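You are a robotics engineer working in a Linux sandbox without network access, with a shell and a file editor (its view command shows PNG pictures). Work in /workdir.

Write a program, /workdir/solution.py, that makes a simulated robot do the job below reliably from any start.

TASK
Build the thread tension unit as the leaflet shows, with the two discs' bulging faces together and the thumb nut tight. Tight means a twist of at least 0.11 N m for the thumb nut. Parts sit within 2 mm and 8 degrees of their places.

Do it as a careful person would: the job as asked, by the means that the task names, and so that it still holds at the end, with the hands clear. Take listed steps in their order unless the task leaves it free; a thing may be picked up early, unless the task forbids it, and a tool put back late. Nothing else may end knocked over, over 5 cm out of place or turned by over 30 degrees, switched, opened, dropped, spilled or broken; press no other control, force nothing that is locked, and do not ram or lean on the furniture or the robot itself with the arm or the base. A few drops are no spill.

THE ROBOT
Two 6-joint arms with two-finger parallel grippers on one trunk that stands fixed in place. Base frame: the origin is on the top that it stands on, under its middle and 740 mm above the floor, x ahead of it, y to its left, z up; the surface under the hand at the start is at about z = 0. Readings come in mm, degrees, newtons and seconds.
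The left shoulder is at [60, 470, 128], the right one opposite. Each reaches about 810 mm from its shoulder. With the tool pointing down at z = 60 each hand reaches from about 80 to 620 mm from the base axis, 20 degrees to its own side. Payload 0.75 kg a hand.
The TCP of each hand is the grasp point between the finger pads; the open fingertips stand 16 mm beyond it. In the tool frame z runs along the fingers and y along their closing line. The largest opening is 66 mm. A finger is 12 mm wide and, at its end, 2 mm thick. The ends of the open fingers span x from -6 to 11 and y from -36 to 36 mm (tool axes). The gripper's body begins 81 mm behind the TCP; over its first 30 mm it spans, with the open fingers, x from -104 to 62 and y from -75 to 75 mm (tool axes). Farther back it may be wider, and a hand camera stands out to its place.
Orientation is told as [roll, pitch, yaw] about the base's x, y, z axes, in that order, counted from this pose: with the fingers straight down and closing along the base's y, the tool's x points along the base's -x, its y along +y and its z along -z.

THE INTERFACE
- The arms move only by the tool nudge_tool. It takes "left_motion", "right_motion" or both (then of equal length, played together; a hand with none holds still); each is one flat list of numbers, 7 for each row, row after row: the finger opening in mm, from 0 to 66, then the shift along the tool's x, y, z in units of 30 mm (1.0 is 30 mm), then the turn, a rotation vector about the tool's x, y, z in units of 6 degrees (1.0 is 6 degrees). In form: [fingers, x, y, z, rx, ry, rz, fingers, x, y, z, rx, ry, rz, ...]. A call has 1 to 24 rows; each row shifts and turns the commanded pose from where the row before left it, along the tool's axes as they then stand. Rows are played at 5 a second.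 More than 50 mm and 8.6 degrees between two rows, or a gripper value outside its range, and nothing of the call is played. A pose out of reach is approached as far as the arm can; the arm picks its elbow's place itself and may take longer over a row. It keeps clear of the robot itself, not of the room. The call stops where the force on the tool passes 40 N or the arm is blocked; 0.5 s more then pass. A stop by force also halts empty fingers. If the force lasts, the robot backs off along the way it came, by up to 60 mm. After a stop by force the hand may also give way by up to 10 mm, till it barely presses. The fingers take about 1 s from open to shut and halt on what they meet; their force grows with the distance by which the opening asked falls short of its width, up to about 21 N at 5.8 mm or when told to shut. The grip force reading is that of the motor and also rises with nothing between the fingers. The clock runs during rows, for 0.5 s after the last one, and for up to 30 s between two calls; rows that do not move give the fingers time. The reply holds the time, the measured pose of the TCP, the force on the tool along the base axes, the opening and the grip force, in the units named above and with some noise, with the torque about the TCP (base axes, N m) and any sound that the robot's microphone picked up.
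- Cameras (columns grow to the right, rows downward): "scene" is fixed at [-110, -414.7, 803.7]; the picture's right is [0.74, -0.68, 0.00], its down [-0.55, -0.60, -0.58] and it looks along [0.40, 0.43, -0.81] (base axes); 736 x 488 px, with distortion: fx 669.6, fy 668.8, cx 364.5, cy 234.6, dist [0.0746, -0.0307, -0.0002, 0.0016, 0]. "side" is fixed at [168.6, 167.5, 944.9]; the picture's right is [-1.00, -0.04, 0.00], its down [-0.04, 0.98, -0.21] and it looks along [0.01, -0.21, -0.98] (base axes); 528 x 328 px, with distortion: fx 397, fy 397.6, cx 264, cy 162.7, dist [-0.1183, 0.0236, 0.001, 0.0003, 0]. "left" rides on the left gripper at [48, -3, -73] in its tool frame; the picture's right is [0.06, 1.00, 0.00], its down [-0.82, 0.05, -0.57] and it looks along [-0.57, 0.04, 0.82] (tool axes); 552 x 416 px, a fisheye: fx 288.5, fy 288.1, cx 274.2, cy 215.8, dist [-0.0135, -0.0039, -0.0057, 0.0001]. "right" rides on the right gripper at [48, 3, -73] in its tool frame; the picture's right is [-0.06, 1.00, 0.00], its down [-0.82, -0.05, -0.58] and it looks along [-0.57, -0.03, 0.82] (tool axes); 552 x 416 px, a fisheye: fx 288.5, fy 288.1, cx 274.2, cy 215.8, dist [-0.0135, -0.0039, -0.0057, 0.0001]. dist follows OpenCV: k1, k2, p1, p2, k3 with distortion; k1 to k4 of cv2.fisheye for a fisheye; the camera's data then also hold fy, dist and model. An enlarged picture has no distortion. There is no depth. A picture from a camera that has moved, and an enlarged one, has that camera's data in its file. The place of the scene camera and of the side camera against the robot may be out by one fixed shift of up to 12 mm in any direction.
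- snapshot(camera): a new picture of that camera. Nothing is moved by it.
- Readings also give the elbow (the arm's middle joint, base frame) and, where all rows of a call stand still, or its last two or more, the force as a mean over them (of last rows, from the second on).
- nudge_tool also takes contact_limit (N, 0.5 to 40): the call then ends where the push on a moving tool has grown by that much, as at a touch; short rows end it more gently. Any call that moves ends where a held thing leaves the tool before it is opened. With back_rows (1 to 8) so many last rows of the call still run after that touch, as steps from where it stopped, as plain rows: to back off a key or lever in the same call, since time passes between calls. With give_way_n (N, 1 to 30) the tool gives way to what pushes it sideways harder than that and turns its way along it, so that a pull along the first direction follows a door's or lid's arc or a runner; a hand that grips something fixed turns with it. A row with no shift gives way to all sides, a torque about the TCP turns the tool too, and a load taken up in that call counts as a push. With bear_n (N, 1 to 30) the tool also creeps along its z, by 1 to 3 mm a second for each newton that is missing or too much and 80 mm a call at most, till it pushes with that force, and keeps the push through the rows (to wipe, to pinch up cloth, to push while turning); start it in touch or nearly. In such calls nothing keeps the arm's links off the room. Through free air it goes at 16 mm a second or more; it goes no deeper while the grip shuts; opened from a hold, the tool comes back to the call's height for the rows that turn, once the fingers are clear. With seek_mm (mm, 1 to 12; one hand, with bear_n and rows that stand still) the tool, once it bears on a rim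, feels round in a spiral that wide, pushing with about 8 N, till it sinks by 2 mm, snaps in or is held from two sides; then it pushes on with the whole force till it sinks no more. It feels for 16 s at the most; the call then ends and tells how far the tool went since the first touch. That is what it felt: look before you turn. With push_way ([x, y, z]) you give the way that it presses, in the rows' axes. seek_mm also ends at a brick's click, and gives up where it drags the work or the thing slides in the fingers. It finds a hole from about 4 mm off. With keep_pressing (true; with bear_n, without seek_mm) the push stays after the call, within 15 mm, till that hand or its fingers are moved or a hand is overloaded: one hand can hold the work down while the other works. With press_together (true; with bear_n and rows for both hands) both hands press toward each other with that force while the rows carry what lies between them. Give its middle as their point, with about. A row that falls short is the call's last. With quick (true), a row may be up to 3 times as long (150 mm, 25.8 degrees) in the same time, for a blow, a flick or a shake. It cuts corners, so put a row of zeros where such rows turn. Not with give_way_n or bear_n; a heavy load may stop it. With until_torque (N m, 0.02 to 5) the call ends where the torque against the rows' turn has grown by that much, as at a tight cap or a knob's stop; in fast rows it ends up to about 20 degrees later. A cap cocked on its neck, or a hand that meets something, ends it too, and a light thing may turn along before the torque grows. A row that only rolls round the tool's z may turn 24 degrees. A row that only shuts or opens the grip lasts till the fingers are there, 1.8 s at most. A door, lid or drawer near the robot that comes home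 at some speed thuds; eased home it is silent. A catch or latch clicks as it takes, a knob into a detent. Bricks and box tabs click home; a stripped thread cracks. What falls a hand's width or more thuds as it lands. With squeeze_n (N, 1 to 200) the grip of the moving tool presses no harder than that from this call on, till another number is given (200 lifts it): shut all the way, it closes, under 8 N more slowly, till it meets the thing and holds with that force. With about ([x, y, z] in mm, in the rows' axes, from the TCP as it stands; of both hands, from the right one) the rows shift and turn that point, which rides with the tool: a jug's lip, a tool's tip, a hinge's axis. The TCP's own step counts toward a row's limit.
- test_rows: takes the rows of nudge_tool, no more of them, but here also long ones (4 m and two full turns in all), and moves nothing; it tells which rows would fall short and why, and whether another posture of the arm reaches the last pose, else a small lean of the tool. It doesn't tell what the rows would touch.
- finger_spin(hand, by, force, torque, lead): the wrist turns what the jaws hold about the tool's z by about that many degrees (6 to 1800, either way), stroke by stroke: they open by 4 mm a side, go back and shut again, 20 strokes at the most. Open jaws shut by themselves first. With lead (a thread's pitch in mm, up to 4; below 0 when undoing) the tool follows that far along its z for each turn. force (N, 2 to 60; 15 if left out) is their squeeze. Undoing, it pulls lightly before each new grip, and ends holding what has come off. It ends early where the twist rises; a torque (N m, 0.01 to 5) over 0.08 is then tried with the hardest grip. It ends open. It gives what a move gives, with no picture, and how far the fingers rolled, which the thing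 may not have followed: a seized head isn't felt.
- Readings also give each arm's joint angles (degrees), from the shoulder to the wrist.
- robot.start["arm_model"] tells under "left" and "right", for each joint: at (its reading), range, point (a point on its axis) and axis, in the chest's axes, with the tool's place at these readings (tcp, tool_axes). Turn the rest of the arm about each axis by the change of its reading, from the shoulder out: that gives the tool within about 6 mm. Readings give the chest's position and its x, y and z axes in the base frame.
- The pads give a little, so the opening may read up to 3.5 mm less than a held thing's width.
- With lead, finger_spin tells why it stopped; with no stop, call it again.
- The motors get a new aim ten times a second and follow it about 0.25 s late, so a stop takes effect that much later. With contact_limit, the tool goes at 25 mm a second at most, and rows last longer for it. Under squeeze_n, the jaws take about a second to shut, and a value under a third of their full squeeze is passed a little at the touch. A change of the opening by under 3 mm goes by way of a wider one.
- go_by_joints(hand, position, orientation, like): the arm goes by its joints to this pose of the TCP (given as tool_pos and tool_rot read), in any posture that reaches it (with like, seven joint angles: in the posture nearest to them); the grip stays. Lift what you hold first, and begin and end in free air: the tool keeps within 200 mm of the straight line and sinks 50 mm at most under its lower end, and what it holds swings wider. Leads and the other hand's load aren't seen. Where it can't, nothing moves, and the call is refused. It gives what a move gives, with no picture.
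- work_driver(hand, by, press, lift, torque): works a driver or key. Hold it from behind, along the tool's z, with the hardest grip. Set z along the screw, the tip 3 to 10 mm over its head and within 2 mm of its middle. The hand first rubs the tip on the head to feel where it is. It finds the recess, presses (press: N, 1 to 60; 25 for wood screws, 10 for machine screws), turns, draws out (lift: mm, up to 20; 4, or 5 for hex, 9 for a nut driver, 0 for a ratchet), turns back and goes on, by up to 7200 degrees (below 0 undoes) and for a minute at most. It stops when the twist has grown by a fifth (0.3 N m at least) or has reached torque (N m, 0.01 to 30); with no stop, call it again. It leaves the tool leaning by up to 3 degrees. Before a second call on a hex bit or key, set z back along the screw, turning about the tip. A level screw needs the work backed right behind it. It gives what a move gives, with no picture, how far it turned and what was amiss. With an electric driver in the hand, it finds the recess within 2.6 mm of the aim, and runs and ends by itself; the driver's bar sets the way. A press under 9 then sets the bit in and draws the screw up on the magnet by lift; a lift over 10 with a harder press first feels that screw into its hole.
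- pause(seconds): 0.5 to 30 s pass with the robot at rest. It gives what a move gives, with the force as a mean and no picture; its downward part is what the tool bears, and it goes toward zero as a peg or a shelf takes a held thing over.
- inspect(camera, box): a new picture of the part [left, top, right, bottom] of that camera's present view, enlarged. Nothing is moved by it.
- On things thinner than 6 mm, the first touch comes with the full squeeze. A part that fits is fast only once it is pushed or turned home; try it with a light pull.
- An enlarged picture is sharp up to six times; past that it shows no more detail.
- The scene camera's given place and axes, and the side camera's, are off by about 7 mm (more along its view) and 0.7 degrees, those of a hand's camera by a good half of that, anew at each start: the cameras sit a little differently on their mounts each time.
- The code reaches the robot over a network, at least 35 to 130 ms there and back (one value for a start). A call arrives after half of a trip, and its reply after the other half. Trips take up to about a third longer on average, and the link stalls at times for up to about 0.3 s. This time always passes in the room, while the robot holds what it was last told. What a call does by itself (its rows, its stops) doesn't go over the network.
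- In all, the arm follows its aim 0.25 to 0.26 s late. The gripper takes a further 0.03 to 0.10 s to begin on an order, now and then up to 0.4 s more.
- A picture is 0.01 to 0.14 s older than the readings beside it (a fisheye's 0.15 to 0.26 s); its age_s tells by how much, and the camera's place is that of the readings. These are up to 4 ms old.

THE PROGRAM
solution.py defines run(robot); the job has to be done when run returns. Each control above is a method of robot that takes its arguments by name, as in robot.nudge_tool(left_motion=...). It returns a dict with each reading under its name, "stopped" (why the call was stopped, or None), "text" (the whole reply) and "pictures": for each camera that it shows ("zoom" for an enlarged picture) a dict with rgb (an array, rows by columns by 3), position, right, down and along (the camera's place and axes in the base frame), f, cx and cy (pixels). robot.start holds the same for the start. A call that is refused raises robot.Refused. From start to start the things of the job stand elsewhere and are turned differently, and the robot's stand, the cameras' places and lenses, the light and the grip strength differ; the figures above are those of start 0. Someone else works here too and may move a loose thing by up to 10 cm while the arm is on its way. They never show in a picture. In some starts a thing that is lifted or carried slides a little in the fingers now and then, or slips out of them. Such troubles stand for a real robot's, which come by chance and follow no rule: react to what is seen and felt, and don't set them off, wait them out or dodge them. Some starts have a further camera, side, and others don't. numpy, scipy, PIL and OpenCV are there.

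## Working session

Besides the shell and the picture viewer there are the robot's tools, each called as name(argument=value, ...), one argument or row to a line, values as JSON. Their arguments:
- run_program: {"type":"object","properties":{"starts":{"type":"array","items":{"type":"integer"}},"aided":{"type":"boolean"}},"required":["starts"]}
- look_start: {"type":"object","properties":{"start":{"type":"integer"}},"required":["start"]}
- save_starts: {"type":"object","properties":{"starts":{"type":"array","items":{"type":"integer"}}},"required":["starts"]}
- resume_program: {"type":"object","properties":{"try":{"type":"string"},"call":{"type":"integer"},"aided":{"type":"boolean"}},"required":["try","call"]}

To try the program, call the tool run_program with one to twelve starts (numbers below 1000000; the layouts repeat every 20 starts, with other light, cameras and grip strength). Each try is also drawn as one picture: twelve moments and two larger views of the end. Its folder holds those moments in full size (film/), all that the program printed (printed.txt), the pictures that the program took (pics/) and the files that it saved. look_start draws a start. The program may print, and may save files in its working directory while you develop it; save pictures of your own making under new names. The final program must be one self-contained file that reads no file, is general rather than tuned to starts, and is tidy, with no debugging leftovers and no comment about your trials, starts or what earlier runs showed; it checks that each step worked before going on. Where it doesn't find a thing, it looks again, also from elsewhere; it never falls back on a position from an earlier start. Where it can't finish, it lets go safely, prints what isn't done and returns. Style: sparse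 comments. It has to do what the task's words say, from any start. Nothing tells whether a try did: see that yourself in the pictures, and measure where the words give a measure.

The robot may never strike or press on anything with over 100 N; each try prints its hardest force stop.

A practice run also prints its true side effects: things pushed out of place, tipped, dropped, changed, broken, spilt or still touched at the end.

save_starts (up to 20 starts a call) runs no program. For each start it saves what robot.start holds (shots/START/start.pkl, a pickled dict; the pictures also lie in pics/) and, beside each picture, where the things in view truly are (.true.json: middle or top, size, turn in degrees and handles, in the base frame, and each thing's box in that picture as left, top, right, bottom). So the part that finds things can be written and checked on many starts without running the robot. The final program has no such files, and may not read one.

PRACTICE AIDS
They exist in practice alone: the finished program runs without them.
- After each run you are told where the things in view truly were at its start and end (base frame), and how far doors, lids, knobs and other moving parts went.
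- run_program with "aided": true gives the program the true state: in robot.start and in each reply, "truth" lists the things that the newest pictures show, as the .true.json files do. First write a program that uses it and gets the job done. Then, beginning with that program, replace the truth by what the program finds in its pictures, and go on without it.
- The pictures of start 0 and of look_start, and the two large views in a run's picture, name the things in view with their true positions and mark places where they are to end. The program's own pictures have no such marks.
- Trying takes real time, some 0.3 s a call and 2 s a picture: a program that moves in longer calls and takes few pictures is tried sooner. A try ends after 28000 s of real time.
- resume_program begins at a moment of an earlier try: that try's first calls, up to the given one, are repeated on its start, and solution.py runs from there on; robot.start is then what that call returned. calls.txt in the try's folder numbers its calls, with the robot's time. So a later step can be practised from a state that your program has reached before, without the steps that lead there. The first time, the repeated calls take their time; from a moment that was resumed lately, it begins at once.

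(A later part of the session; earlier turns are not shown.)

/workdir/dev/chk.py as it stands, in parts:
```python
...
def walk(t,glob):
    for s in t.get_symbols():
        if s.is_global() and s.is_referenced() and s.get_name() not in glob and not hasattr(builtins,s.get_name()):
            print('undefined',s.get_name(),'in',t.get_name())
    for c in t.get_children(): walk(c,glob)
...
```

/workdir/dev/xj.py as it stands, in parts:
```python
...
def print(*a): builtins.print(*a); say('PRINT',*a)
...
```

```bash
cd /workdir && cat src/30_parts.py src/40_room.py src/50_search.py
```

```text
# ---------------------------------------------------------------- parts

# Heights count from a part's underside. hull: its outline as (radius, height), from below. rings: further edges.
# face: the edges of a plain top face (a negative radius for its hole). grip: where the fingertips hold it.
# seat: its height on the stud. ledge: what the fingertips must stay above there. peg: its height on a peg.
Part = namedtuple("Part", "name hull rings face grip seat ledge peg")
LOWER_DISC = Part("lower disc", ((14., 0.), (14., .8)), ((3.4, 3.),), (), -3.3, 46., 46., 8.)
UPPER_DISC = Part("upper disc", ((14., 2.2), (14., 3.)), ((13.2, 3.), (3.4, .8)), (), -1.4, 49., 47., 8.)
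CUP = Part("spring cup", ((12., .4), (12., 8.6)), ((10.6, 9.), (3.4, 2.)), (), 3., 51.7, 52., 5.)
SPRING = Part("spring", ((8., .6), (7.9, 5.), (7.2, 11.), (5.77, 17.2)), (), (), 4., 54., 60.7, 0.)
WASHER = Part("stop washer", ((8.92, 0.), (8.92, 2.)), ((3.7, 2.),), (), -2.7, 72., 64., 8.)
DIAL = Part("dial", ((15.8, 0.), (15.8, 13.6)), (), (), 5., 66., 62., 0.)
NUT = Part("thumb nut", ((8.8, 3.5), (8.8, 12.3)), (), ((8.15, 13.), (-3.7, 13.)), 4., 80., 80., 0.)
PARTS = (LOWER_DISC, UPPER_DISC, CUP, SPRING, WASHER, DIAL, NUT)
BULGE = {LOWER_DISC: 1, UPPER_DISC: -1}
SPRING_LYING = 103.


def radius_of(part):
    return max(r for r, _ in part.hull)


def height_of(part):
    return max(z for _, z in part.hull + part.rings + part.face)


def opening_for(part, room=7.):
    return 2 * (radius_of(part) + room)


def kind_of(part):
    return LOWER_DISC if part is UPPER_DISC else part


def lies(place):
    return tilt_of(place.R[:, 2]) > 45


def middle_of(part, place):
    return place @ (UP * height_of(part) / 2)


def underside(part, place):
    return min((place @ circle(r, z, 24, None).X)[:, 2].min() for r, z in part.hull + ((3., 0.),))


def part_outline(part):
    def model(eye, view):
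        finder, weight, hull = edge(), .3 if part.face else 1., np.array(part.hull)
        # Each band of the hull faces the eye up to some angle to either side; the outline runs between the bands.
        curves, limits = [], [180. * (eye[2] < hull[0, 1])]
        for (r, z), (next_r, next_z) in zip(hull, hull[1:]):
            cosine = (r - (r - next_r) / (next_z - z) * (eye[2] - z)) / (norm(eye[:2]) + 1e-6)
            limits.append(np.degrees(np.arccos(np.clip(cosine, -1, 1))))
            for side in (1, -1) if next_z - z > 3 and 5 < limits[-1] < 175 else ():
                O = turn(UP * (heading(eye) + side * limits[-1])) @ EX
                curves.append(line(O * r + UP * z, O * next_r + UP * next_z, int((next_z - z) / 2), O, finder, weight))
        limits.append(180. * (eye[2] > hull[-1, 1]))
        for k, (r, z) in enumerate(hull):
            arc = circle(r, z, int(5 * r), finder, weight, eye, sorted(limits[k:k + 2]))
            curves.append(arc._replace(O=arc.O + UP * np.sign(z - hull[:, 1].mean()) * (k in (0, len(hull) - 1))))
        if eye[2] > height_of(part):
            curves += [circle(r, z, int(4 * r) + 12, finder) for r, z in part.rings]
            curves += [circle(r, z, int(5 * abs(r)) + 12, edge(innermost=True)) for r, z in part.face]
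        return [c for c in curves if len(c.X)]
    return model


def differs(view, inner, outer):
    d = norm(inner - outer)
    return d / (d + 20)


def fit_part(view, part, guess, search, depth_doubt=2., tilt_doubt=.6):
    """Fits a part's outline, seeking it up to search (mm) across the line of sight."""
    local = view.seen_from(guess.inv() @ view.pose)
    ray = unit(UP * height_of(part) / 2 - local.pose.p)
    across = unit(np.cross(ray, local.pose.R[:, 1]))
    axes = np.array([across, np.cross(ray, across), ray])
    curves = part_outline(part)(local.pose.p, view)
    span = np.arange(-search, search + .01, .5)
    shift = best_shift(local, curves, grid(span, span, depth_doubt * np.array([-1.5, 0, 1.5])) @ axes, differs)
    fine = np.arange(-.5, .51, .25)
    shift = best_shift(local, curves, shift + grid(fine, fine, depth_doubt * np.linspace(-1, 1, 5)) @ axes, differs)
    return fit_pose([view], part_outline(part), guess @ Pose(shift), np.repeat([3, tilt_doubt], 3), (5, 4, 3, 3))


def fit_tilted(view, part, guess, tool):
    """Fits a part that may have tilted in the fingers."""
    pivot, fits = middle_of(part, guess), []
    for side, tip in grid([0., -10., 10.], np.arange(-32., 33, 8)):
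        R = turn(tool.R @ (side, tip, 0))
        fits.append(fit_part(view, part, Pose(pivot + R @ (guess.p - pivot), R @ guess.R), 5, 2.5, 4.))
    best = max(fits, key=lambda fit: fit.share - norm(turn_of(fit.pose.R @ guess.R.T)) / 400)
    return fit_part(view, part, best.pose, 1, 1., 3.)


def along_sight(view, part, place, z):
    """The place at another height at which a part would look the same."""
    ray = place + UP * height_of(part) * .7 - view.pose.p
    return place + ray * (z - place[2]) / ray[2]


def weighed(view, part, fit, z, doubt):
    """A part's size in the picture tells its height only roughly; this weighs that against a known height."""
    trust = doubt ** 2 / (doubt ** 2 + (3 if part is SPRING else 180 / radius_of(part) ** 2) ** 2)
    return Pose(along_sight(view, part, fit.pose.p, z + trust * (fit.pose.p[2] - z)), fit.pose.R)


def bulge_of(view, guess):
    """How surely a disc bulges up (to 1) or down (to -1): its hole lies above or below its rim."""
    return hole_share(view, LOWER_DISC, guess) - hole_share(view, UPPER_DISC, guess)


def hole_share(view, disc, guess):
    local = view.seen_from(fit_part(view, disc, guess, 6, 3.).pose.inv() @ view.pose)
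    X, edges, normals, weights = match_edges(local, [circle(*disc.rings[-1], 60, edge(), 1., local.pose.p, (0, 80))], 5)
    return np.sum(weights * np.exp(-((local.project(X) - edges) * normals).sum(1) ** 2 / 2)) / max(len(X), 1)


def blueness(view, colour):
    tint = chroma(colour) - view.mat
    return ramp(tint[..., 1] - tint[..., 0], .18, .3) * ramp(view.brightness(colour), -1.7, -1.3)


def spring_attitude(sights):
    """Whether the spring stands or which way it lies, from its blue patch in some (view, middle) pairs."""
    attitudes = [np.eye(3)] + [turn(UP * yaw) @ turn(EY * SPRING_LYING) for yaw in range(0, 360, 10)]
    body = np.vstack([circle(r, z, 24, None).X for r, z in SPRING.hull]) - UP * 9
    misfit = np.zeros(len(attitudes))
    for view, middle in sights:
        ray = unit(middle - view.pose.p)
        axes = np.array([unit(np.cross(ray, EX + EY)), unit(np.cross(ray, np.cross(ray, EX + EY)))])
        cells = grid(*2 * [np.arange(-22., 22, .4)])
        colour = sample(cv2.GaussianBlur(view.image, (0, 0), 1), view.project(middle + cells @ axes).reshape(110, 110, 2))
        blue = cv2.morphologyEx((blueness(view, colour) > .5).astype(np.uint8), cv2.MORPH_OPEN, np.ones((2, 2)))
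        _, labels = cv2.connectedComponents(cv2.morphologyEx(blue, cv2.MORPH_CLOSE, np.ones((7, 7))))
        labels = labels.ravel()
        if not labels.any():
            continue
        patch = cells[labels == np.bincount(labels[labels > 0]).argmax()]
        ways = circle(1, 0, 36, None).X[:, :2]
        for k, R in enumerate(attitudes):
            # How much farther the patch reaches than the body, each way; a shift and a common margin are let pass.
            extra = (patch @ ways.T).max(0) - (body @ R.T @ axes.T @ ways.T).max(0)
            misfit[k] += np.std(extra - ways @ (extra @ ways) / 18) ** 2
    # Seen end on, a lying spring looks much like a standing one, so the commoner case gets the benefit.
    misfit[0] -= .12 * len(sights)
    return attitudes[misfit.argmin()]
# ---------------------------------------------------------------- keeping clear

TRAVEL_Z = 132.
BODY_POINTS, BEST_RATE = 162, 61.
PEGS = np.array([(-50, -195), (-60, 125), (5, -120), (50, -205), (-77, -117), (0, 197)], float)
# Uprights of the robot itself, in the base frame: x, y, radius, height.
UPRIGHTS = ((0, 0, 58, 60), (0, 0, 48, 130), (0, 0, 27, 2000), (60, 470, 105, 190), (60, -470, 105, 190))


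def hand_points(opening):
    """Points on the outside of the fingers, the camera and the gripper's body, in the tool frame."""
    points = []
    for h in (0, 7, 14, 25, 40, 55, 75):
        y = min(opening / 2 + 2 + .55 * h, 75)
        points.append(TIPS + grid(np.linspace(-5 - .4 * h, 5 + .25 * h, 3), [-y, -opening / 2, opening / 2, y], [-h]))
    points.append(grid([30., 50., 70.], [-25., 0., 25.], [-58., -90.]))
    points.append(grid(np.linspace(-104, 62, 9), np.linspace(-75, 75, 8), [-81., -111.]))
    return np.vstack(points)


def gap_to_upright(X, x, y, radius, height):
    return np.maximum(norm(X[..., :2] - (x, y)) - radius, X[..., 2] - height)


def gap_to_leaflet(X):
    front = MAT_CENTRE[0] + BOARD_HALF[0] + 15 + .5 * X[..., 2]
    return np.maximum(np.maximum(.9 * (front - X[..., 0]), np.abs(X[..., 1]) - 290), X[..., 2] - 275)


def gap_to_holder(X, holder):
    X = holder.inv() @ X
    block = np.maximum((np.abs(X[..., :2]) - BLOCK_HALF).max(-1), X[..., 2] - FLANGE_Z)
    return np.minimum(block, gap_to_upright(X, 0, 0, 16, STUD_TOP + 3))


def gap_to_board(X):
    return np.maximum((np.abs(X[..., :2] - MAT_CENTRE) - BOARD_HALF).max(-1), X[..., 2] - MAT_Z)


def support_at(xy):
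    return MAT_Z * np.all(np.abs(xy[..., :2] - MAT_CENTRE) < BOARD_HALF, -1)


def rests_for(view, part, place):
    """The places along the line of sight at which a part would have something under it, the likeliest first."""
    on_peg, on_mat, on_table = (along_sight(view, part, place, z) for z in (MAT_Z + part.peg, MAT_Z, 0.))
    rests = [on_peg] * bool(part.peg and min(norm(on_peg[:2] - PEGS)) < 10)
    rests += [on_mat] * bool(np.all(np.abs(on_mat[:2] - MAT_CENTRE) < np.add(BOARD_HALF, 4)))
    return rests + [on_table] * bool(not rests or support_at(on_table) == 0)


def at_rest(view, part, fit):
    """A part's place, and how far that seems to lie above its support."""
    lift = UP * 9 * lies(fit.pose)
    rest = min(rests_for(view, part, fit.pose.p - lift), key=lambda p: abs(p[2] + lift[2] - fit.pose.p[2])) + lift
    place = weighed(view, part, fit, rest[2], 2.).p
    return Pose(place, fit.pose.R if lies(fit.pose) else np.eye(3)), place[2] - rest[2]


def tool_with(point, at, R):
    """The pose of the tool that puts one of its points at a place."""
    return Pose(at - R @ point, R)


def raised(pose):
    return pose.moved(UP * max(0., TRAVEL_Z - (pose @ TIPS)[2]))


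def route(arm, start, end):
    """Up, across and to above the end; the wrist turns by way of its middle, not past its stops."""
    a, b = raised(start), raised(end)
    rolls = [wrapped(heading(-pose.R[:, 0]) - arm.bearing(pose.p)) for pose in (a, b)]
    middle = (a.p + b.p) / 2
    middle = Pose(middle, attitude(arm.bearing(middle) + np.mean(rolls), (lean_of(a) + lean_of(b)) / 2))
    return [arm.within_reach(pose) for pose in (a, middle, b)]


def lean_of(pose):
    return np.degrees(np.arcsin(-pose.R[2, 0]))
# ---------------------------------------------------------------- searching

Sighting = namedtuple("Sighting", "score part place view bulge", defaults=(0.,))
LOOKOUTS = [np.array([x, y, 150.]) for x, y in ((-30, 110), (-30, 280), (-150, 240), (90, 200), (-130, 80),
                                                (-30, -110), (-30, -280), (-150, -240), (90, -200), (-130, -80))]


def level(pose):
    return Pose([*pose.p[:2], 0.], turn(UP * heading(pose.R[:, 0])))


def top_view(view, xs, ys, z, frame=Pose()):
    """The picture laid on a level plane, and which of its cells are in view."""
    uv = view.project(frame @ grid(xs, ys, [z])).reshape(len(xs), len(ys), 2)
    return sample(view.image, uv), view.shows(uv)


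def find_board(view):
    """The board's pose in the frame of a view that shows most of it."""
    step, best = 4., (-np.inf, None)
    xs, ys = np.arange(-100., 700, step), np.arange(-640., 640, step)
    for yaw in np.arange(-40., 41, 2):
        frame = Pose(R=turn(UP * yaw))
        colour, seen = top_view(view, xs, ys, MAT_Z, frame)
        light = view.brightness(colour)
        vote = seen * np.where(view.off_mat(colour) < .07, light > -.5, -.5 * (light > .2))
        score = cv2.boxFilter(vote, -1, (int(2 * MAT_HALF[1] / step), int(2 * MAT_HALF[0] / step)), borderType=0)
        i, j = np.unravel_index(score.argmax(), score.shape)
        if score[i, j] > best[0]:
            best = score[i, j], frame @ Pose([xs[i] - MAT_CENTRE[0], ys[j] - MAT_CENTRE[1], 0])
    return fit_pose([view], mat_outline, best[1], [30, 30, 30, 2, 2, 3], (24, 20, 14, 10, 6, 4, 2))


def search_area():
    """The places on the table and the board where a part may lie."""
    X = grid(np.arange(-270., 271, 15), np.arange(-420., 421, 15), [0.])
    X[:, 2] = support_at(X)
    return X[gap_to_leaflet(X) > 0]


def tiles(view, places):
    """Overlapping boxes of a view that together show those of the places that it sees well."""
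    ray = places - view.pose.p
    uv = view.project(places)
    good = view.shows(uv, 2) & (-ray[:, 2] > .5 * norm(ray))
    if not good.any():
        return []
    side = min(view.f[0] * 260 / np.median(norm(ray[good])), view.size.min() - 1)
    uv, boxes, inner = uv[good], [], .4 * side
    corners = grid(*(np.linspace(0, n - 1 - side, 24) for n in view.size))
    at_border = np.c_[corners < 1, corners > view.size - 2 - side]
    low, high = corners + side / 2 - inner - side * at_border[:, :2], corners + side / 2 + inner + side * at_border[:, 2:]
    covers = np.all((uv >= low[:, None]) & (uv <= high[:, None]), -1)
    while covers.any():
        # The hardest place to cover goes first, which keeps the boxes few.
        options = covers.sum(0)
        able = covers[:, np.where(options > 0, options, np.inf).argmin()]
        k = (covers.sum(1) * able).argmax()
        if covers[k].sum() > 3:
            boxes.append((covers[k].sum(), [int(x) for x in (*corners[k], *(corners[k] + side))]))
        covers = covers & ~covers[k]
    return [box for _, box in sorted(boxes, reverse=True)]


def around(image, r, n=12):
    """The image shifted n ways, so that each cell gets the values on a circle round it."""
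    a = np.arange(n) * 2 * np.pi / n
    return np.stack([np.roll(image, (-round(r * np.cos(t)), -round(r * np.sin(t))), (0, 1)) for t in a])


def ring_mean(image, inner, outer):
    r = norm(grid(*2 * [np.arange(-int(outer), int(outer) + 1)])).reshape(2 * int(outer) + 1, -1)
    kernel = ((r >= inner) & (r <= outer)).astype(np.float32)
    return cv2.filter2D(image.astype(np.float32), -1, kernel / kernel.sum())


def likeness(view, colour):
    """For a top view with a cell to the mm: how much each cell looks like the middle of a part's top."""
    tint, light = chroma(colour) - view.mat, view.brightness(colour)
    red, blue = tint[..., 0], tint[..., 1]
    lit = ramp(light, -1.7, -1.3)
    steel = lit * ramp(red, .04, .08) * ramp(red, .3, .22) * ramp(np.abs(blue - .02), .2, .13)

    def spot(image, inner, outer, clear):
        return ring_mean(image, inner, outer) * (1 - ramp(ring_mean(image, clear, clear + 6), .15, .6))

    rim = norm(around(np.dstack([4 * tint, light]), 11.5, 16) - around(np.dstack([4 * tint, light]), 16.5, 16))
    black = ring_mean(light, 4, 7)
    digits = around(light, 11.5, 30) - black
    dial = (ring_mean(ramp(light, .05, -.25) * ramp(red, .03, .07) * ramp(blue, -.1, -.03), 4, 7)
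            * ramp(digits.reshape(6, 5, *light.shape).max(1), .2, .6).prod(0) * ramp(np.sort(digits, 0)[7], .7, .4)
            * ramp(np.abs(around(light, 6) - black).mean(0), .3, .15))
    face = around(light, 6)
    nut = (ring_mean(steel, 4.5, 7) * ramp(face.min(0) - ring_mean(light, 0, 1.5), .1, .7)
           * ramp(face.std(0), .3, .12) * ramp(face.mean(0), -.9, -.55) * ramp(cv2.dilate(dial, np.ones((9, 9))), .6, .2))
    disc = (ring_mean(steel, 6, 12) * np.mean(ramp(rim, .15, .45), 0) ** 2 * ramp(ring_mean(light, 6, 12), -.5, -.2)
            * ramp(cv2.dilate(dial, np.ones((15, 15))), .6, .2))
    return {LOWER_DISC: disc * (1 - ramp(ring_mean(steel, 17, 21), .5, 1.5)), DIAL: dial, NUT: nut,
            CUP: spot(lit * ramp(blue, -.45, -.65) * ramp(red, .85, .7), 4, 11, 18),
            WASHER: spot(lit * ramp(red, .45, .65) * ramp(blue, -.45, -.3), 4, 8.5, 13),
            SPRING: spot(blueness(view, colour), 0, 8, 17)}


def find_parts(view, area, holder):
    """What a view shows of the parts within an area (low and high corner)."""
    xs, ys = (np.arange(low - 25, high + 25, .5) for low, high in zip(*area))
    colour, seen = top_view(view, xs[:len(xs) // 2 * 2], ys[:len(ys) // 2 * 2], 20.)
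    colour = cv2.resize(colour, None, fx=.5, fy=.5, interpolation=cv2.INTER_AREA)
    seen = cv2.erode(seen[::2, ::2].astype(np.uint8), np.ones((33, 33)), borderValue=0)
    stud = view.on_plane(view.project(holder @ grid([0.], [0.], np.arange(FLANGE_Z, STUD_TOP + 12, 4))), 20.)
    found = []
    for part, score in likeness(view, colour).items():
        score = cv2.GaussianBlur(score.astype(np.float32), (0, 0), .7) * seen
        for i, j in np.argwhere((score > .25) & (score == cv2.dilate(score, np.ones((21, 21))))):
            X = np.array([xs[2 * i] + .25, ys[2 * j] + .25, 20.])
            place = rests_for(view, part, X - UP * height_of(part) * (1 if part in (DIAL, NUT) else .5))[0]
            if norm(stud - X).min() > 17 and gap_to_leaflet(place) > 0:
                outline = 1. if part is SPRING else ramp(fit_part(view, part, Pose(place), 3, 1.).share, .25, .6)
                found.append(Sighting(score[i, j] * outline, part, place, view))
    return [s._replace(bulge=bulge_of(view, Pose(s.place))) if s.part in BULGE else s for s in found if s.score > .4]


def allot(parts, sightings, refuted):
    """Gives each part its best sighting, the surest first."""
    options, chosen = [], {}
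    for part in parts:
        for s in sightings:
            if s.part is kind_of(part) and not any(p is part and norm(place - s.place) < 10 for p, place in refuted):
                bulge = max((o.bulge for o in sightings if norm((o.place - s.place)[:2]) < 14), key=abs)
                options.append((s.score + .3 * bulge * BULGE.get(part, 0), part, s))
    for _, part, s in sorted(options, key=first, reverse=True):
        if part not in chosen and all(norm((s.place - o.place)[:2]) > 14 for o in chosen.values()):
            chosen[part] = s
    return chosen


def area_of(view, places):
    X = places[view.shows(view.project(places), 0)]
    return X.min(0)[:2] - 10, X.max(0)[:2] + 10


def find_holder(view):
    """The holder's pose, from the top of its block, in a view of the whole board."""
    step, best = 2., (-np.inf, None)
    span = np.arange(-200., 200, step)
    for yaw in np.arange(-90., 90, 6):
        frame = Pose(R=turn(UP * yaw))
        colour, seen = top_view(view, span, span, BLOCK_Z[1] - 6, frame)
        tint = chroma(colour) - view.mat
        block = seen * ramp(tint[..., 1] - tint[..., 0], .03, .1) * ramp(tint[..., 1], .08, .13)
        inner, outer = (cv2.boxFilter(block, -1, (int(BLOCK_HALF[1] + k), int(BLOCK_HALF[0] + k)), normalize=False,
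                                      borderType=0) for k in (2, 22))
        score = 2 * inner - outer
        i, j = np.unravel_index(score.argmax(), score.shape)
        if score[i, j] > best[0]:
            best = score[i, j], frame @ Pose([span[i], span[j], 0])
    return best[1] if best[0] > .3 * np.prod(BLOCK_HALF) else None
```

```bash
cd /workdir && cat src/60_job.py src/70_build.py
```

```text
# ---------------------------------------------------------------- the workplace

class Workplace:
    """Knows where things are, and leads the hands among them."""

    def __init__(self, robot):
        self.robot = robot
        self.arms = [Arm(robot, side) for side in ("left", "right")]
        self.board, self.holder = None, Pose()
        self.loose, self.places, self.sightings = list(PARTS), {}, {}
        self.refuted, self.failed_grips = [], []

    def park(self, arm):
        if not arm.parked:
            shoulder = arm.kinematics.shoulder
            home = arm.board.inv() @ Pose([shoulder[0] + 270, shoulder[1], 250.], attitude(0))
            arm.move(route(arm, arm.pose, home))
            arm.parked = True

    def call_in(self, arm):
        for other in self.arms:
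            if other is not arm:
                self.park(other)
        if not arm.calibrated:
            self.calibrate(arm)

    def clearance(self, pose, opening, without=None):
        X = pose @ hand_points(opening)
        base = self.board @ X
        gaps = [gap_to_upright(base, *upright) for upright in UPRIGHTS]
        gaps += [gap_to_leaflet(X), gap_to_holder(X, self.holder) + 4, (X[:, 2] - support_at(X))[-BODY_POINTS:]]
        gaps += [gap_to_board(X) + 3] * bool(support_at(pose @ TIPS) == 0)
        gaps += [gap_to_upright(X, *place.p[:2], radius_of(part), place.p[2] + height_of(part) + 5) + 6
                 for part, place in self.places.items() if part is not without]
        return min(gap.min() for gap in gaps)

    def rate(self, arm, pose, opening, part=None):
        """A score for the room and the reach that a hand has at a pose and on its way down to it."""
        spare = min(arm.spare_reach(raised(pose)), arm.spare_reach(pose))
        if spare < 8:
            return -np.inf
        room = min(self.clearance(p, opening, part) for p in (pose, pose.moved(UP * 25), raised(pose)))
        if room < 2 or not (arm.reaches(pose) and arm.reaches(raised(pose))):
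            return -np.inf
        failures = sum(norm(p.p - pose.p) < 30 and norm(turn_of(p.R @ pose.R.T)) < 20 for p in self.failed_grips)
        return 3 * min(room, 10) + min(room, 22) + .3 * min(spare, 30) - 15 * failures

    def best_attitude(self, arm, tips, lean, opening, part=None):
        best, bearing = (-np.inf, None), arm.bearing(tips)
        for roll in sorted(wrapped(np.arange(0, 360, 15) - bearing), key=abs):
            if best[0] < BEST_RATE - abs(roll) / 25:
                R = attitude(bearing + roll, lean)
                score = self.rate(arm, tool_with(TIPS, tips, R), opening, part) - abs(roll) / 25
                best = max(best, (score, R), key=first)
        return best

    def plan(self, part, tips):
        """The arm and attitude for a pick, and whether that arm can go on to the stud with it."""
        options = []
        for arm in self.arms:
            for lean in (0, 10, 18, 26, -12, -22):
                score, R = self.best_attitude(arm, tips, lean, opening_for(part), part)
                if R is not None:
                    at_stud = tool_with(TIPS, self.holder.p, attitude(arm.bearing(self.holder.p), lean))
                    spare = arm.spare_reach(raised(at_stud))
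                    onward = spare > 8 and (part is not NUT or lean == 0)
                    score += .4 * min(spare, 32) if onward else -100
                    options.append((score - .55 * abs(lean), arm, R, onward))
        if not options:
            raise Trouble("no hand can get at the " + part.name)
        return max(options, key=first)[1:]

    def sight(self, arm):
        """Corrects the hand's pose by what its camera shows of the board."""
        view, model, best = arm.picture(), board_outline(self.holder), None
        for doubt, reaches in (((2., .5), (12,)), ((6., 1.5), (36, 22, 12)), ((15., 2.5), (60, 40, 25, 12))):
            fit = fit_pose([view], model, Pose(), np.repeat(doubt, 3), reaches + (6, 4, 2), arm.pose.p)
            if best is None or not arm.calibrated or fit.count > 1.25 * best.count + 8:
                best = fit
        if best.count >= 25:
            arm.correct(best.pose.inv() @ arm.pose)
        return best

    def sight_holder(self, arm, views, doubt, reaches):
        """Measures the holder against the hand. It stands level on the mat, so the rest is the hand's error."""
        fit = fit_pose(views, block_outline, self.holder, [doubt, doubt, 1.5, .2, .2, doubt], reaches)
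        if fit.count < 35 or fit.sd[:2].max() > 1.:
            return False
        self.holder = level(fit.pose)
        arm.correct(self.holder @ fit.pose.inv() @ arm.pose)
        return True

    def calibrate(self, arm):
        """Finds where the hand truly is, and where its fingertips are before its camera."""
        side, measured = np.sign(arm.kinematics.shoulder[1]), False
        for x, y, z in ((-20, 150, 140), (-20, 80, 150), (30, 190, 140), (-40, 230, 140), (0, 120, 170)):
            tips = np.array([x, side * y, z], float)
            pose = tool_with(TIPS, tips, attitude(arm.bearing(tips)))
            if not arm.reaches(pose):
                continue
            arm.move(route(arm, arm.pose, pose), opening=45)
            arm.set_fingers(45)
            if not measured:
                fit = find_fingertips(arm.close_up().seen_from(arm.camera), arm.opening)
                measured = fit.share > .55
                if measured:
                    arm.camera = arm.camera.moved(TIPS - fit.pose.p)
            fit = self.sight(arm)
            if measured and fit.count > 80 and fit.sd[:3].max() < 2.5:
                arm.calibrated = True
                return
        raise Trouble("the %s hand could not find its bearings" % arm.side)

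    def lookouts(self):
        """Cameras with their views of the work: the fixed ones first, then the hands' from many places."""
        for arm in self.arms:
            self.park(arm)
        for camera in ("scene", "side"):
            if camera in self.robot.start["pictures"]:
                view = View(self.robot.snapshot(camera=camera)["pictures"][camera])
                fit = find_board(view)
                if fit.count < 100 or fit.sd[:2].max() > 8:
                    continue
                if self.board is None or norm((fit.pose.p - self.board.p)[:2]) > 40:
                    self.board = level(fit.pose)
                    for arm in self.arms:
                        arm.board, arm.calibrated = self.board, False
                yield camera, view.seen_from(fit.pose.inv() @ view.pose)
        if self.board is None:
            return
        for tips in LOOKOUTS:
            options = [(*self.best_attitude(arm, tips, lean, 66), arm) for arm in self.arms for lean in (0, 15)]
            _, R, arm = max(options, key=first)
            if R is not None:
                self.call_in(arm)
                arm.move(route(arm, arm.pose, tool_with(TIPS, tips, R)))
                arm.play([], rest=2)
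                self.sight(arm)
                yield arm.side, arm.picture()

    def enlarged(self, camera, view, box):
        return View(self.robot.inspect(camera=camera, box=box)["pictures"]["zoom"], view).seen_from(view.pose)

    def locate_holder(self, camera, view):
        guess = find_holder(view)
        if guess is None:
            return False
        near = self.enlarged(camera, view, box_around(view, guess.p + UP * 25, 90))
        guesses = [guess @ Pose(shift, turn(UP * yaw)) for shift in grid([-8, 8], [-8, 8], [0]) for yaw in (0, 90)]
        fits = [fit_pose([near], holder_outline, g, [8, 8, .5, .1, .1, 8], (30, 20, 12, 6, 4, 2)) for g in guesses]
        fit = max(fits, key=lambda f: f.share + .05 * (norm(f.pose.p - self.holder.p) < 5))
        if fit.share > .35:
            self.holder = level(fit.pose)
        return fit.share > .35

    def survey(self, wanted):
        """Looks from one place after another till the holder and the wanted parts are surely found."""
        found, chosen, holder_found = [], {}, False
        for camera, view in self.lookouts():
            holder_found = holder_found or self.locate_holder(camera, view)
            if wanted:
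                area = search_area()
                area = area[norm(area - view.pose.p) < (330 if view.lens == "fisheye" else np.inf)]
                for box in tiles(view, area):
                    tile = self.enlarged(camera, view, box)
                    found += find_parts(tile, area_of(tile, area), self.holder)
                chosen = allot(self.loose, found, self.refuted)
                self.sightings.update(chosen)
                self.places.update({part: Pose(sighting.place) for part, sighting in chosen.items()})
            if holder_found and all(part in chosen and chosen[part].score > .6 for part in wanted):
                return
        if not holder_found:
            raise Trouble("the holder is not to be seen")
# ---------------------------------------------------------------- the job

TIGHT, TWISTS = .11, (.1, .115, .13, .14, .15, .15, .16)
SWING, ATTEMPTS = 125, 8
# The points of the tool that are set on a part's middle: the pads' middle, and near the wrist's axis for spinning.
PADS, AXLE = TIPS - EX * .7, np.array([.6, 0, TIPS[2]])


class Job(Workplace):
    def __init__(self, robot):
        super().__init__(robot)
        self.carrier, self.held, self.held_share = None, None, 1.
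        self.misses, self.on_stud, self.twist = 0, False, 0.
        self.mishaps = (Trouble, robot.Refused, ValueError, cv2.error)

    # ------------------------------------------------------------ taking and putting down

    def hover(self, arm, part, R):
        """Holds the open hand over a part and gives a close-up of it."""
        self.call_in(arm)
        above = tool_with(PADS, middle_of(part, self.places[part]) + UP * (height_of(part) / 2 + 12), R)
        arm.land(above, opening_for(part, 11), via=route(arm, arm.pose, above), learn=1.)
        self.sight(arm)
        return arm.close_up()

    def settle(self, arm, view, part, fit):
        """Notes a part's place. It rests on its support, so a small gap is the hand's own error."""
        place, gap = at_rest(view, part, fit)
        error = UP * np.clip(gap, -6, 6)
        arm.correct(arm.pose.moved(-error))
        self.places[part] = place.moved(-error)

    def recognise(self, arm, view, part):
        """Makes sure of a part in a close-up and measures its place."""
        guess, search, least = Pose(self.places[part].p), 12, .58
        found = [s for s in find_parts(view, (guess.p[:2] - 22, guess.p[:2] + 22), self.holder)
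                 if s.part is kind_of(part) and norm((s.place - guess.p)[:2]) < 25]
        if found:
            guess, search, least = Pose(max(found, key=first).place), 6, .45
            if part is SPRING:
                earlier = self.sightings[part]
                R = spring_attitude([(view, guess.p + UP * 9), (earlier.view, earlier.place + UP * 9)])
                guess = Pose(guess.p + UP * 9 - R[:, 2] * 9, R)
        fit = fit_part(view, part, guess, search, 3., 5. if lies(guess) else .6)
        if fit.share < least or (part in BULGE and BULGE[part] * bulge_of(view, fit.pose) < 0):
            self.refuted.append((part, self.sightings[part].place))
            raise Trouble("the %s is not where it was seen" % part.name)
        self.settle(arm, view, part, fit)

    def grasp(self, arm, part, tips, R):
        """Grips a part and lifts it. Where the fingertips must go down to its support, they feel for that."""
        floor = support_at(tips) + 5 * abs(R[2, 0])
        feel = tips[2] < floor + 1
        pose = tool_with(AXLE if part is NUT else PADS, np.r_[tips[:2], floor - 4] if feel else tips, R)
        opening = opening_for(part, 11 if self.clearance(pose.moved(UP * 4 * feel), opening_for(part, 11), part) > 8 else 7)
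        self.failed_grips.append(pose)
        for attempt in range(8):
            miss = arm.land(pose, opening, learn=0. if feel else .7, blocked=4.)
            if miss[2] > 4 + 6 * feel and attempt:
                raise Trouble("something is in the way at the " + part.name)
            if miss[2] < 10 if feel else np.all(np.abs(miss @ R) < np.array([.7 if part is NUT else 1.2, 1.5, .8]) + .1 * attempt):
                break
        if feel:
            arm.slide(arm.pose)
        self.carrier, self.held, self.held_share = arm, arm.pose.inv() @ self.places.pop(part), .83
        self.on_stud = False
        arm.set_fingers(0)
        self.check_grip(part)
        arm.slide(arm.pose.moved(UP * 20))
        self.check_grip(part)
        self.failed_grips.pop()

    def grips(self, part):
        return abs(self.carrier.opening + 1.5 - 2 * radius_of(part)) < 3.2

    def check_grip(self, part):
        if not self.grips(part):
            raise Trouble("the %s is not in the fingers" % part.name)

    def pick(self, part):
        """Takes a part up so that it can go on to the stud, if need be by way of another place."""
        for _ in range(5):
            arm, R, onward = self.plan(part, self.places[part].p + UP * part.grip)
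            self.recognise(arm, self.hover(arm, part, R), part)
            if lies(self.places[part]):
                self.stand_up(part)
                continue
            self.grasp(arm, part, self.places[part].p + UP * (part.grip + .6), R)
            if onward:
                return
            self.set_down(part, lean_of(arm.pose))
        raise Trouble("the %s could not be taken up" % part.name)

    def stand_up(self, part):
        """Grips a lying part with the hand leaning one way and sets it down leaning the other.

        Where there is no room for that, the part is only laid in a better place.
        """
        place, options = self.places[part], []
        tips, yaw = middle_of(part, place), heading(place.R[:, 2])
        for arm in self.arms:
            for way, *leans in ((0, -38, 47), (180, 47, -38), (0, -30, 47), (180, 39, -38), (0, 0, 0), (180, 0, 0)):
                R = attitude(yaw + way, leans[0])
                score = self.rate(arm, tool_with(PADS, tips + R[:, 2] * 4, R), opening_for(part), part)
                options.append((score + abs(leans[0] - leans[1]), arm, R, leans[1]))
        score, arm, R, last_lean = max(options, key=first)
        if score == -np.inf:
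            raise Trouble("no hand can get at the lying " + part.name)
        view = self.hover(arm, part, R)
        fit = fit_part(view, part, place, 12, 2., 5.)
        if fit.share < .4:
            raise Trouble("the %s is not where it was seen" % part.name)
        self.settle(arm, view, part, fit)
        place = self.places[part]
        middle = middle_of(part, place) - place.R[:, 2] * 3
        self.grasp(arm, part, middle + R[:, 2] * (middle[2] - support_at(middle) - 5 * abs(R[2, 0])) / -R[2, 2], R)
        self.set_down(part, last_lean)

    def set_down(self, part, lean):
        """Puts the held part on a free place of the mat from which a hand can take it on to the stud."""
        arm, opening, options = self.carrier, opening_for(part), []
        for x, y in grid(np.arange(-80., 121, 40), np.arange(-240., 241, 40)):
            spot = np.array([x, y, MAT_Z])
            room = min(gap_to_holder(spot, self.holder), *norm(spot[:2] - PEGS), *(norm(spot - p.p) for p in self.places.values()))
            if room > 45:
                score, R = self.best_attitude(arm, spot + UP * 5, lean, opening)
                options.append((score - norm(spot - arm.pose.p) / 100, spot, R))
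        for _, spot, R in sorted(options, key=first, reverse=True):
            if R is not None and self.plan(part, spot + UP * part.grip)[2]:
                break
        else:
            raise Trouble("there is no free place for the " + part.name)
        above = tool_with(self.held.p, spot + UP * 20, R)
        arm.land(above, via=route(arm, arm.pose, above), learn=1.)
        self.sight(arm)
        self.see_held(arm.close_up(), part, 4)
        arm.slide(arm.pose.moved(-UP * (underside(part, arm.pose @ self.held) - MAT_Z + 4)), step=2.)
        self.places[part] = Pose([*(arm.pose @ self.held.p)[:2], MAT_Z])
        self.let_go(opening, 40)
        self.sightings[part] = Sighting(1., part, self.places[part].p, arm.close_up())

    def let_go(self, opening, rise):
        arm, self.carrier = self.carrier, None
        arm.set_fingers(opening)
        arm.slide(arm.pose.moved(UP * rise), step=12.)

    # ------------------------------------------------------------ on to the stud

    def see_held(self, view, part, search):
        self.check_grip(part)
        arm = self.carrier
        guess = arm.pose @ self.held
        fit, doubt = fit_part(view, part, guess, search, 1.5), 2.
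        if fit.share < self.held_share - (.1 if search > 2 else .17):
            other = fit_tilted(view, part, guess, arm.pose)
            # A small tilt may only seem to fit better, most of all with the spring's uneven outline.
            tilted = tilt_of(guess.R.T @ other.pose.R[:, 2]) > (14 if part is SPRING else 70 / radius_of(part))
            if other.share > fit.share + (.07 if tilted else .15) and (tilted or part is not SPRING or fit.share < .5):
                fit, doubt = other, 5.
        if fit.share < .4:
            raise Trouble("the %s is not seen in the fingers" % part.name)
        self.held, self.held_share = arm.pose.inv() @ weighed(view, part, fit, guess.p[2], doubt), fit.share

    def see_holder(self, arm, views, doubt, reaches):
        if not self.sight_holder(arm, views, doubt, reaches):
            raise Trouble("the holder is not where it was seen")

    def off_stud(self):
        return self.carrier.pose @ self.held.p - self.stud_tip()

    def stud_tip(self):
        """Where to aim. Depth is what the camera judges worst, so after a miss that is varied."""
        ahead = turn(UP * self.carrier.bearing(self.holder.p)) @ EX
        return self.holder.p + UP * STUD_TOP + ahead * (0, 1.2, -1.2)[self.misses % 3]

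    def over_stud(self, height, roll):
        """The pose of the tool that holds the part upright over the stud's tip."""
        R = attitude(self.carrier.bearing(self.holder.p) + roll)
        axis = R @ self.held.R[:, 2]
        R = turn_between(axis, UP) @ R if tilt_of(axis) > 3 else R
        return tool_with(self.held.p, self.stud_tip() + UP * height, R)

    def align(self, part, roll):
        arm = self.carrier
        high = self.over_stud(14, roll)
        arm.land(high, via=route(arm, arm.pose, high), learn=1.)
        self.sight(arm)
        wide, near = arm.lens.seen_from(arm.pose @ arm.camera), arm.close_up()
        self.see_held(near, part, 4)
        self.see_holder(arm, [wide, near], 5., (30, 20, 12, 6, 4, 2))
        for attempt in range(30):
            miss, allowed = arm.land(self.over_stud(2.8, roll), learn=.7 if attempt < 3 else .35), .55 + .03 * attempt
            if norm(miss[:2]) < allowed + .2:
                near = arm.close_up()
                self.see_held(near, part, 1.5)
                if not self.sight_holder(arm, [near], 1., (8, 5, 3, 2)):
                    self.see_holder(arm, [arm.picture(), near], 2., (12, 6, 4, 2))
                if norm(self.off_stud()[:2]) < allowed:
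                    return
        raise Trouble("the %s could not be lined up with the stud" % part.name)

    def put_over(self, part, depth):
        arm = self.carrier
        for _ in range(3):
            arm.dip(self.off_stud()[2] + depth)
            self.see_held(arm.close_up(), part, 3)
            if norm(self.off_stud()[:2]) > (3.8 if part is SPRING else 2.5):
                break
            if self.off_stud()[2] < 1.5 - depth:
                return
        self.misses += 1
        raise Trouble("the %s did not go over the stud" % part.name)

    def thread(self, part):
        arm = self.carrier
        self.align(part, 0)
        self.put_over(part, 14 if part is DIAL else 6)
        R = self.over_stud(0, 0).R
        tips = TIPS + grid([-5., 5.], [-radius_of(part) - 6, radius_of(part) + 6], [0.])
        low = max(part.seat + .8, part.ledge + 1.5 - ((tips - self.held.p) @ R[2]).min())
        arm.slide(tool_with(self.held.p, self.holder.p + UP * low, R))
        self.let_go(opening_for(part), max(15., STUD_TOP + 12 - (arm.pose @ TIPS)[2]))
        self.on_stud = True
        for roll in (70, -20, None):
            if self.is_seated(arm, part):
                return
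            if roll is not None:
                arm = self.look_again(part, roll)
        raise Trouble("the %s is not seated on the stud" % part.name)

    def look_again(self, part, roll):
        """Brings an upright hand over the stud. A spring may stand on the cup's rim, so it is centred on the way."""
        def pose_for(arm, z):
            return tool_with(PADS, self.holder.p + UP * z, attitude(arm.bearing(self.holder.p) + roll))

        arm = max(self.arms, key=lambda a: a.spare_reach(pose_for(a, TRAVEL_Z)))
        self.call_in(arm)
        above = pose_for(arm, STUD_TOP + 10)
        arm.land(above, 40, via=route(arm, arm.pose, above), learn=1.)
        self.sight(arm)
        if self.sight_holder(arm, [arm.close_up()], 3., (20, 12, 6, 4, 2)) and part is SPRING:
            arm.land(pose_for(arm, part.ledge + 4))
            arm.set_fingers(2 * radius_of(part) - 2)
            arm.set_fingers(40)
            arm.slide(above, step=12.)
        return arm

    def is_seated(self, arm, part):
        view = arm.close_up()
        self.sight_holder(arm, [view], 2., (12, 6, 4, 2))
        seat = self.holder.moved(UP * part.seat)
        view = view.seen_from(seat.inv() @ arm.pose @ arm.camera)
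        if part is SPRING:
            def blue(*heights):
                X = np.vstack([circle(6, z, 36, None, 1., view.pose.p, (30, 70)).X for z in heights])
                return blueness(view, sample(view.image, view.project(X)[None])).mean()
            return blue(*np.arange(11, 16, .5)) > .3 and blue(*np.arange(28, 33, .5)) < .58
        fit = fit_part(view, part, Pose(), 2.5, 1.)
        return fit.share > .58 and norm(fit.pose.p[:2]) < 3 and abs(fit.pose.p[2]) < 3.5

    # ------------------------------------------------------------ the thumb nut

    def see_nut(self, arm, nut):
        view = arm.close_up()
        fit = fit_part(view, NUT, Pose(nut), 6, 1.)
        if fit.share < .35 or not NUT.seat - 4 < fit.pose.p[2] < STUD_TOP + 2:
            raise Trouble("the thumb nut is not on the stud")
        nut = weighed(view, NUT, fit, nut[2], 2.5).p
        self.holder.p[:2] = nut[:2]
        return nut

    def regrip(self, arm, nut, pads):
        """Sets the open fingers round the nut, unless they are there already."""
        R, tips = attitude(heading(-arm.pose.R[:, 0])), nut + UP * 5.5
        for attempt in range(10):
            miss = arm.pose @ pads - tips
            if norm(miss[:2]) < .7 + .06 * attempt and abs(miss[2]) < 1.3:
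                return
            arm.land(tool_with(pads, tips, R), 40, learn=.5)

    def spin(self, arm, wait):
        """A long stroke about the wrist's axis; tells whether the nut turned freely."""
        arm.aim = arm.aim.moved(-UP * .5)
        free = arm.roll(arm.wrist + SWING, 0, wait, until_torque=.08)
        arm.roll(arm.wrist - SWING, 32, 2)
        return free

    def wrench(self, arm, twist):
        """A short stroke with the nut in the middle of the pads; tells whether the nut took the twist."""
        arm.roll(4, 32, 0)
        arm.play([], 0, rest=6)
        centre = PADS * (1, 1, 0)
        stroke = [arm.aim @ Pose(centre - turn(UP * a) @ centre, turn(UP * a)) for a in range(3, 37, 3)]
        taken = not arm.play(stroke, rest=0, until_torque=twist) and "torque" in arm.stopped
        arm.roll(arm.wrist - SWING, 32, 2)
        return taken

    def screw_on(self):
        """Runs the nut down and tightens it step by step; gives the twist that it took."""
        arm = self.carrier
        if arm is None:
            arm = self.look_again(NUT, SWING)
            nut = self.see_nut(arm, self.holder.p + UP * (NUT.seat + 3))
        else:
            self.align(NUT, SWING)
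            arm.dip(self.off_stud()[2] + 5)
            nut, self.carrier, self.on_stud = self.holder.p + UP * (STUD_TOP - 4), None, True
            self.spin(arm, 0)
        firm, taken, slips = False, [0.], 0
        for _ in range(40):
            nut = self.see_nut(arm, nut)
            if firm and nut[2] < NUT.seat + 2:
                self.regrip(arm, nut, PADS)
                twist = TWISTS[len(taken) - 1]
                if self.wrench(arm, twist):
                    taken.append(twist)
                else:
                    firm, slips = len(taken) > 1, slips + 1
                if len(taken) > len(TWISTS) or slips > (1 if taken[-1] > 1.25 * TIGHT else 5 if taken[-1] > TIGHT else 10):
                    break
            else:
                self.regrip(arm, nut, AXLE)
                firm = not self.spin(arm, 4)
                nut = nut - UP * .7 * (not firm)
        arm.slide(arm.pose.moved(UP * 30), step=12.)
        return taken[-1]

    # ------------------------------------------------------------ all of it

    def mount(self, part):
        if self.carrier is None and part not in self.places:
            self.survey([part] if self.sightings else self.loose)
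        if part in self.places and not (self.on_stud and self.sightings[part].score < .6):
            self.pick(part)
        elif self.carrier is None and not self.on_stud:
            self.refuted = []
            raise Trouble("the %s is not to be seen" % part.name)
        if part is NUT:
            self.twist = self.screw_on()
        elif self.on_stud:
            print("The %s went over the stud and lies nowhere else, but its seat is not clear to see." % part.name)
        else:
            self.thread(part)

    def recover(self, part):
        """Draws the hands back, keeping a part that is still held, and forgets what may have moved."""
        if self.carrier is not None and not self.grips(part):
            self.carrier = None
        for arm in self.arms:
            arm.lag = np.clip(arm.lag, -1.5, 1.5)
            if not arm.parked:
                if arm is not self.carrier:
                    arm.set_fingers(max(arm.opening, opening_for(part)))
                arm.slide(raised(arm.pose), step=12.)
        self.places.pop(part, None)
        if self.carrier is not None:
            self.survey([])

    def build(self):
        for part in PARTS:
            self.misses, self.on_stud = 0, False
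            for attempt in range(ATTEMPTS):
                try:
                    if attempt:
                        self.recover(part)
                    self.mount(part)
                    break
                except self.mishaps as mishap:
                    if attempt == ATTEMPTS - 1:
                        raise
                    print("Once more, as %s." % mishap)
            self.loose.remove(part)
            self.places.pop(part, None)

    def leave(self):
        if self.carrier is not None and self.grips(self.loose[0]):
            self.set_down(self.loose[0], lean_of(self.carrier.pose))
        for arm in self.arms:
            if not arm.parked:
                arm.set_fingers(max(arm.opening, 40))
                self.park(arm)


def run(robot):
    job = Job(robot)
    for step in (job.build, job.leave):
        try:
            step()
        except job.mishaps as mishap:
            print("Stopped, as %s." % mishap)
    if job.loose:
        print("Not done: %s." % ", ".join("fitting the " + part.name for part in job.loose))
    elif job.twist < TIGHT:
        print("Not done: all parts are on, but the thumb nut is not tight.")
    else:
        print("The unit is built, and the thumb nut took a twist of %.3f N m." % job.twist)
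```

```bash
cd /workdir && awk 'length > 120 {print FILENAME": "FNR": "length}' src/*.py; cat dev/build.py dev/chk.py; python3 - <<'E'
import ast,re
s=open('solution.py').read()
t=ast.parse(s)
names=set()
for n in ast.walk(t):
    if isinstance(n,(ast.FunctionDef,ast.ClassDef)): names.add(n.name)
for n in t.body:
    if isinstance(n,ast.Assign):
        for x in ast.walk(n):
            if isinstance(x,ast.Name) and isinstance(x.ctx,ast.Store): names.add(x.id)
for n in sorted(names):
    if len(re.findall(r'\b'+n+r'\b',s))<2: print('unused',n)
E
```

```text
src/20_arm.py: 146: 121
src/30_parts.py: 135: 122
src/50_search.py: 52: 122
src/50_search.py: 95: 122
src/70_build.py: 55: 124
src/70_build.py: 61: 131
src/70_build.py: 124: 131
src/70_build.py: 319: 123
import sys,glob
s='\n\n'.join(open(f).read().strip('\n')+'\n' for f in sorted(glob.glob('/workdir/src/*.py')))
open('/workdir/dev/sol.py','w').write(s)
for f in sys.argv[1:]: s+='\n\n'+open(f).read()
open('/workdir/solution.py','w').write(s)
import builtins,symtable
src=open('/workdir/dev/sol.py').read()
def walk(t,glob):
    for s in t.get_symbols():
        if s.is_global() and s.is_referenced() and s.get_name() not in glob and not hasattr(builtins,s.get_name()):
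            print('undefined',s.get_name(),'in',t.get_name())
    for c in t.get_children(): walk(c,glob)
t=symtable.symtable(src,'sol','exec')
walk(t,{s.get_name() for s in t.get_symbols() if s.is_assigned() or s.is_imported()})
import os; os.chdir('/tmp')
exec(compile(open('/workdir/solution.py').read(),'s','exec'),{}); print('ok')
unused __matmul__
unused run
```

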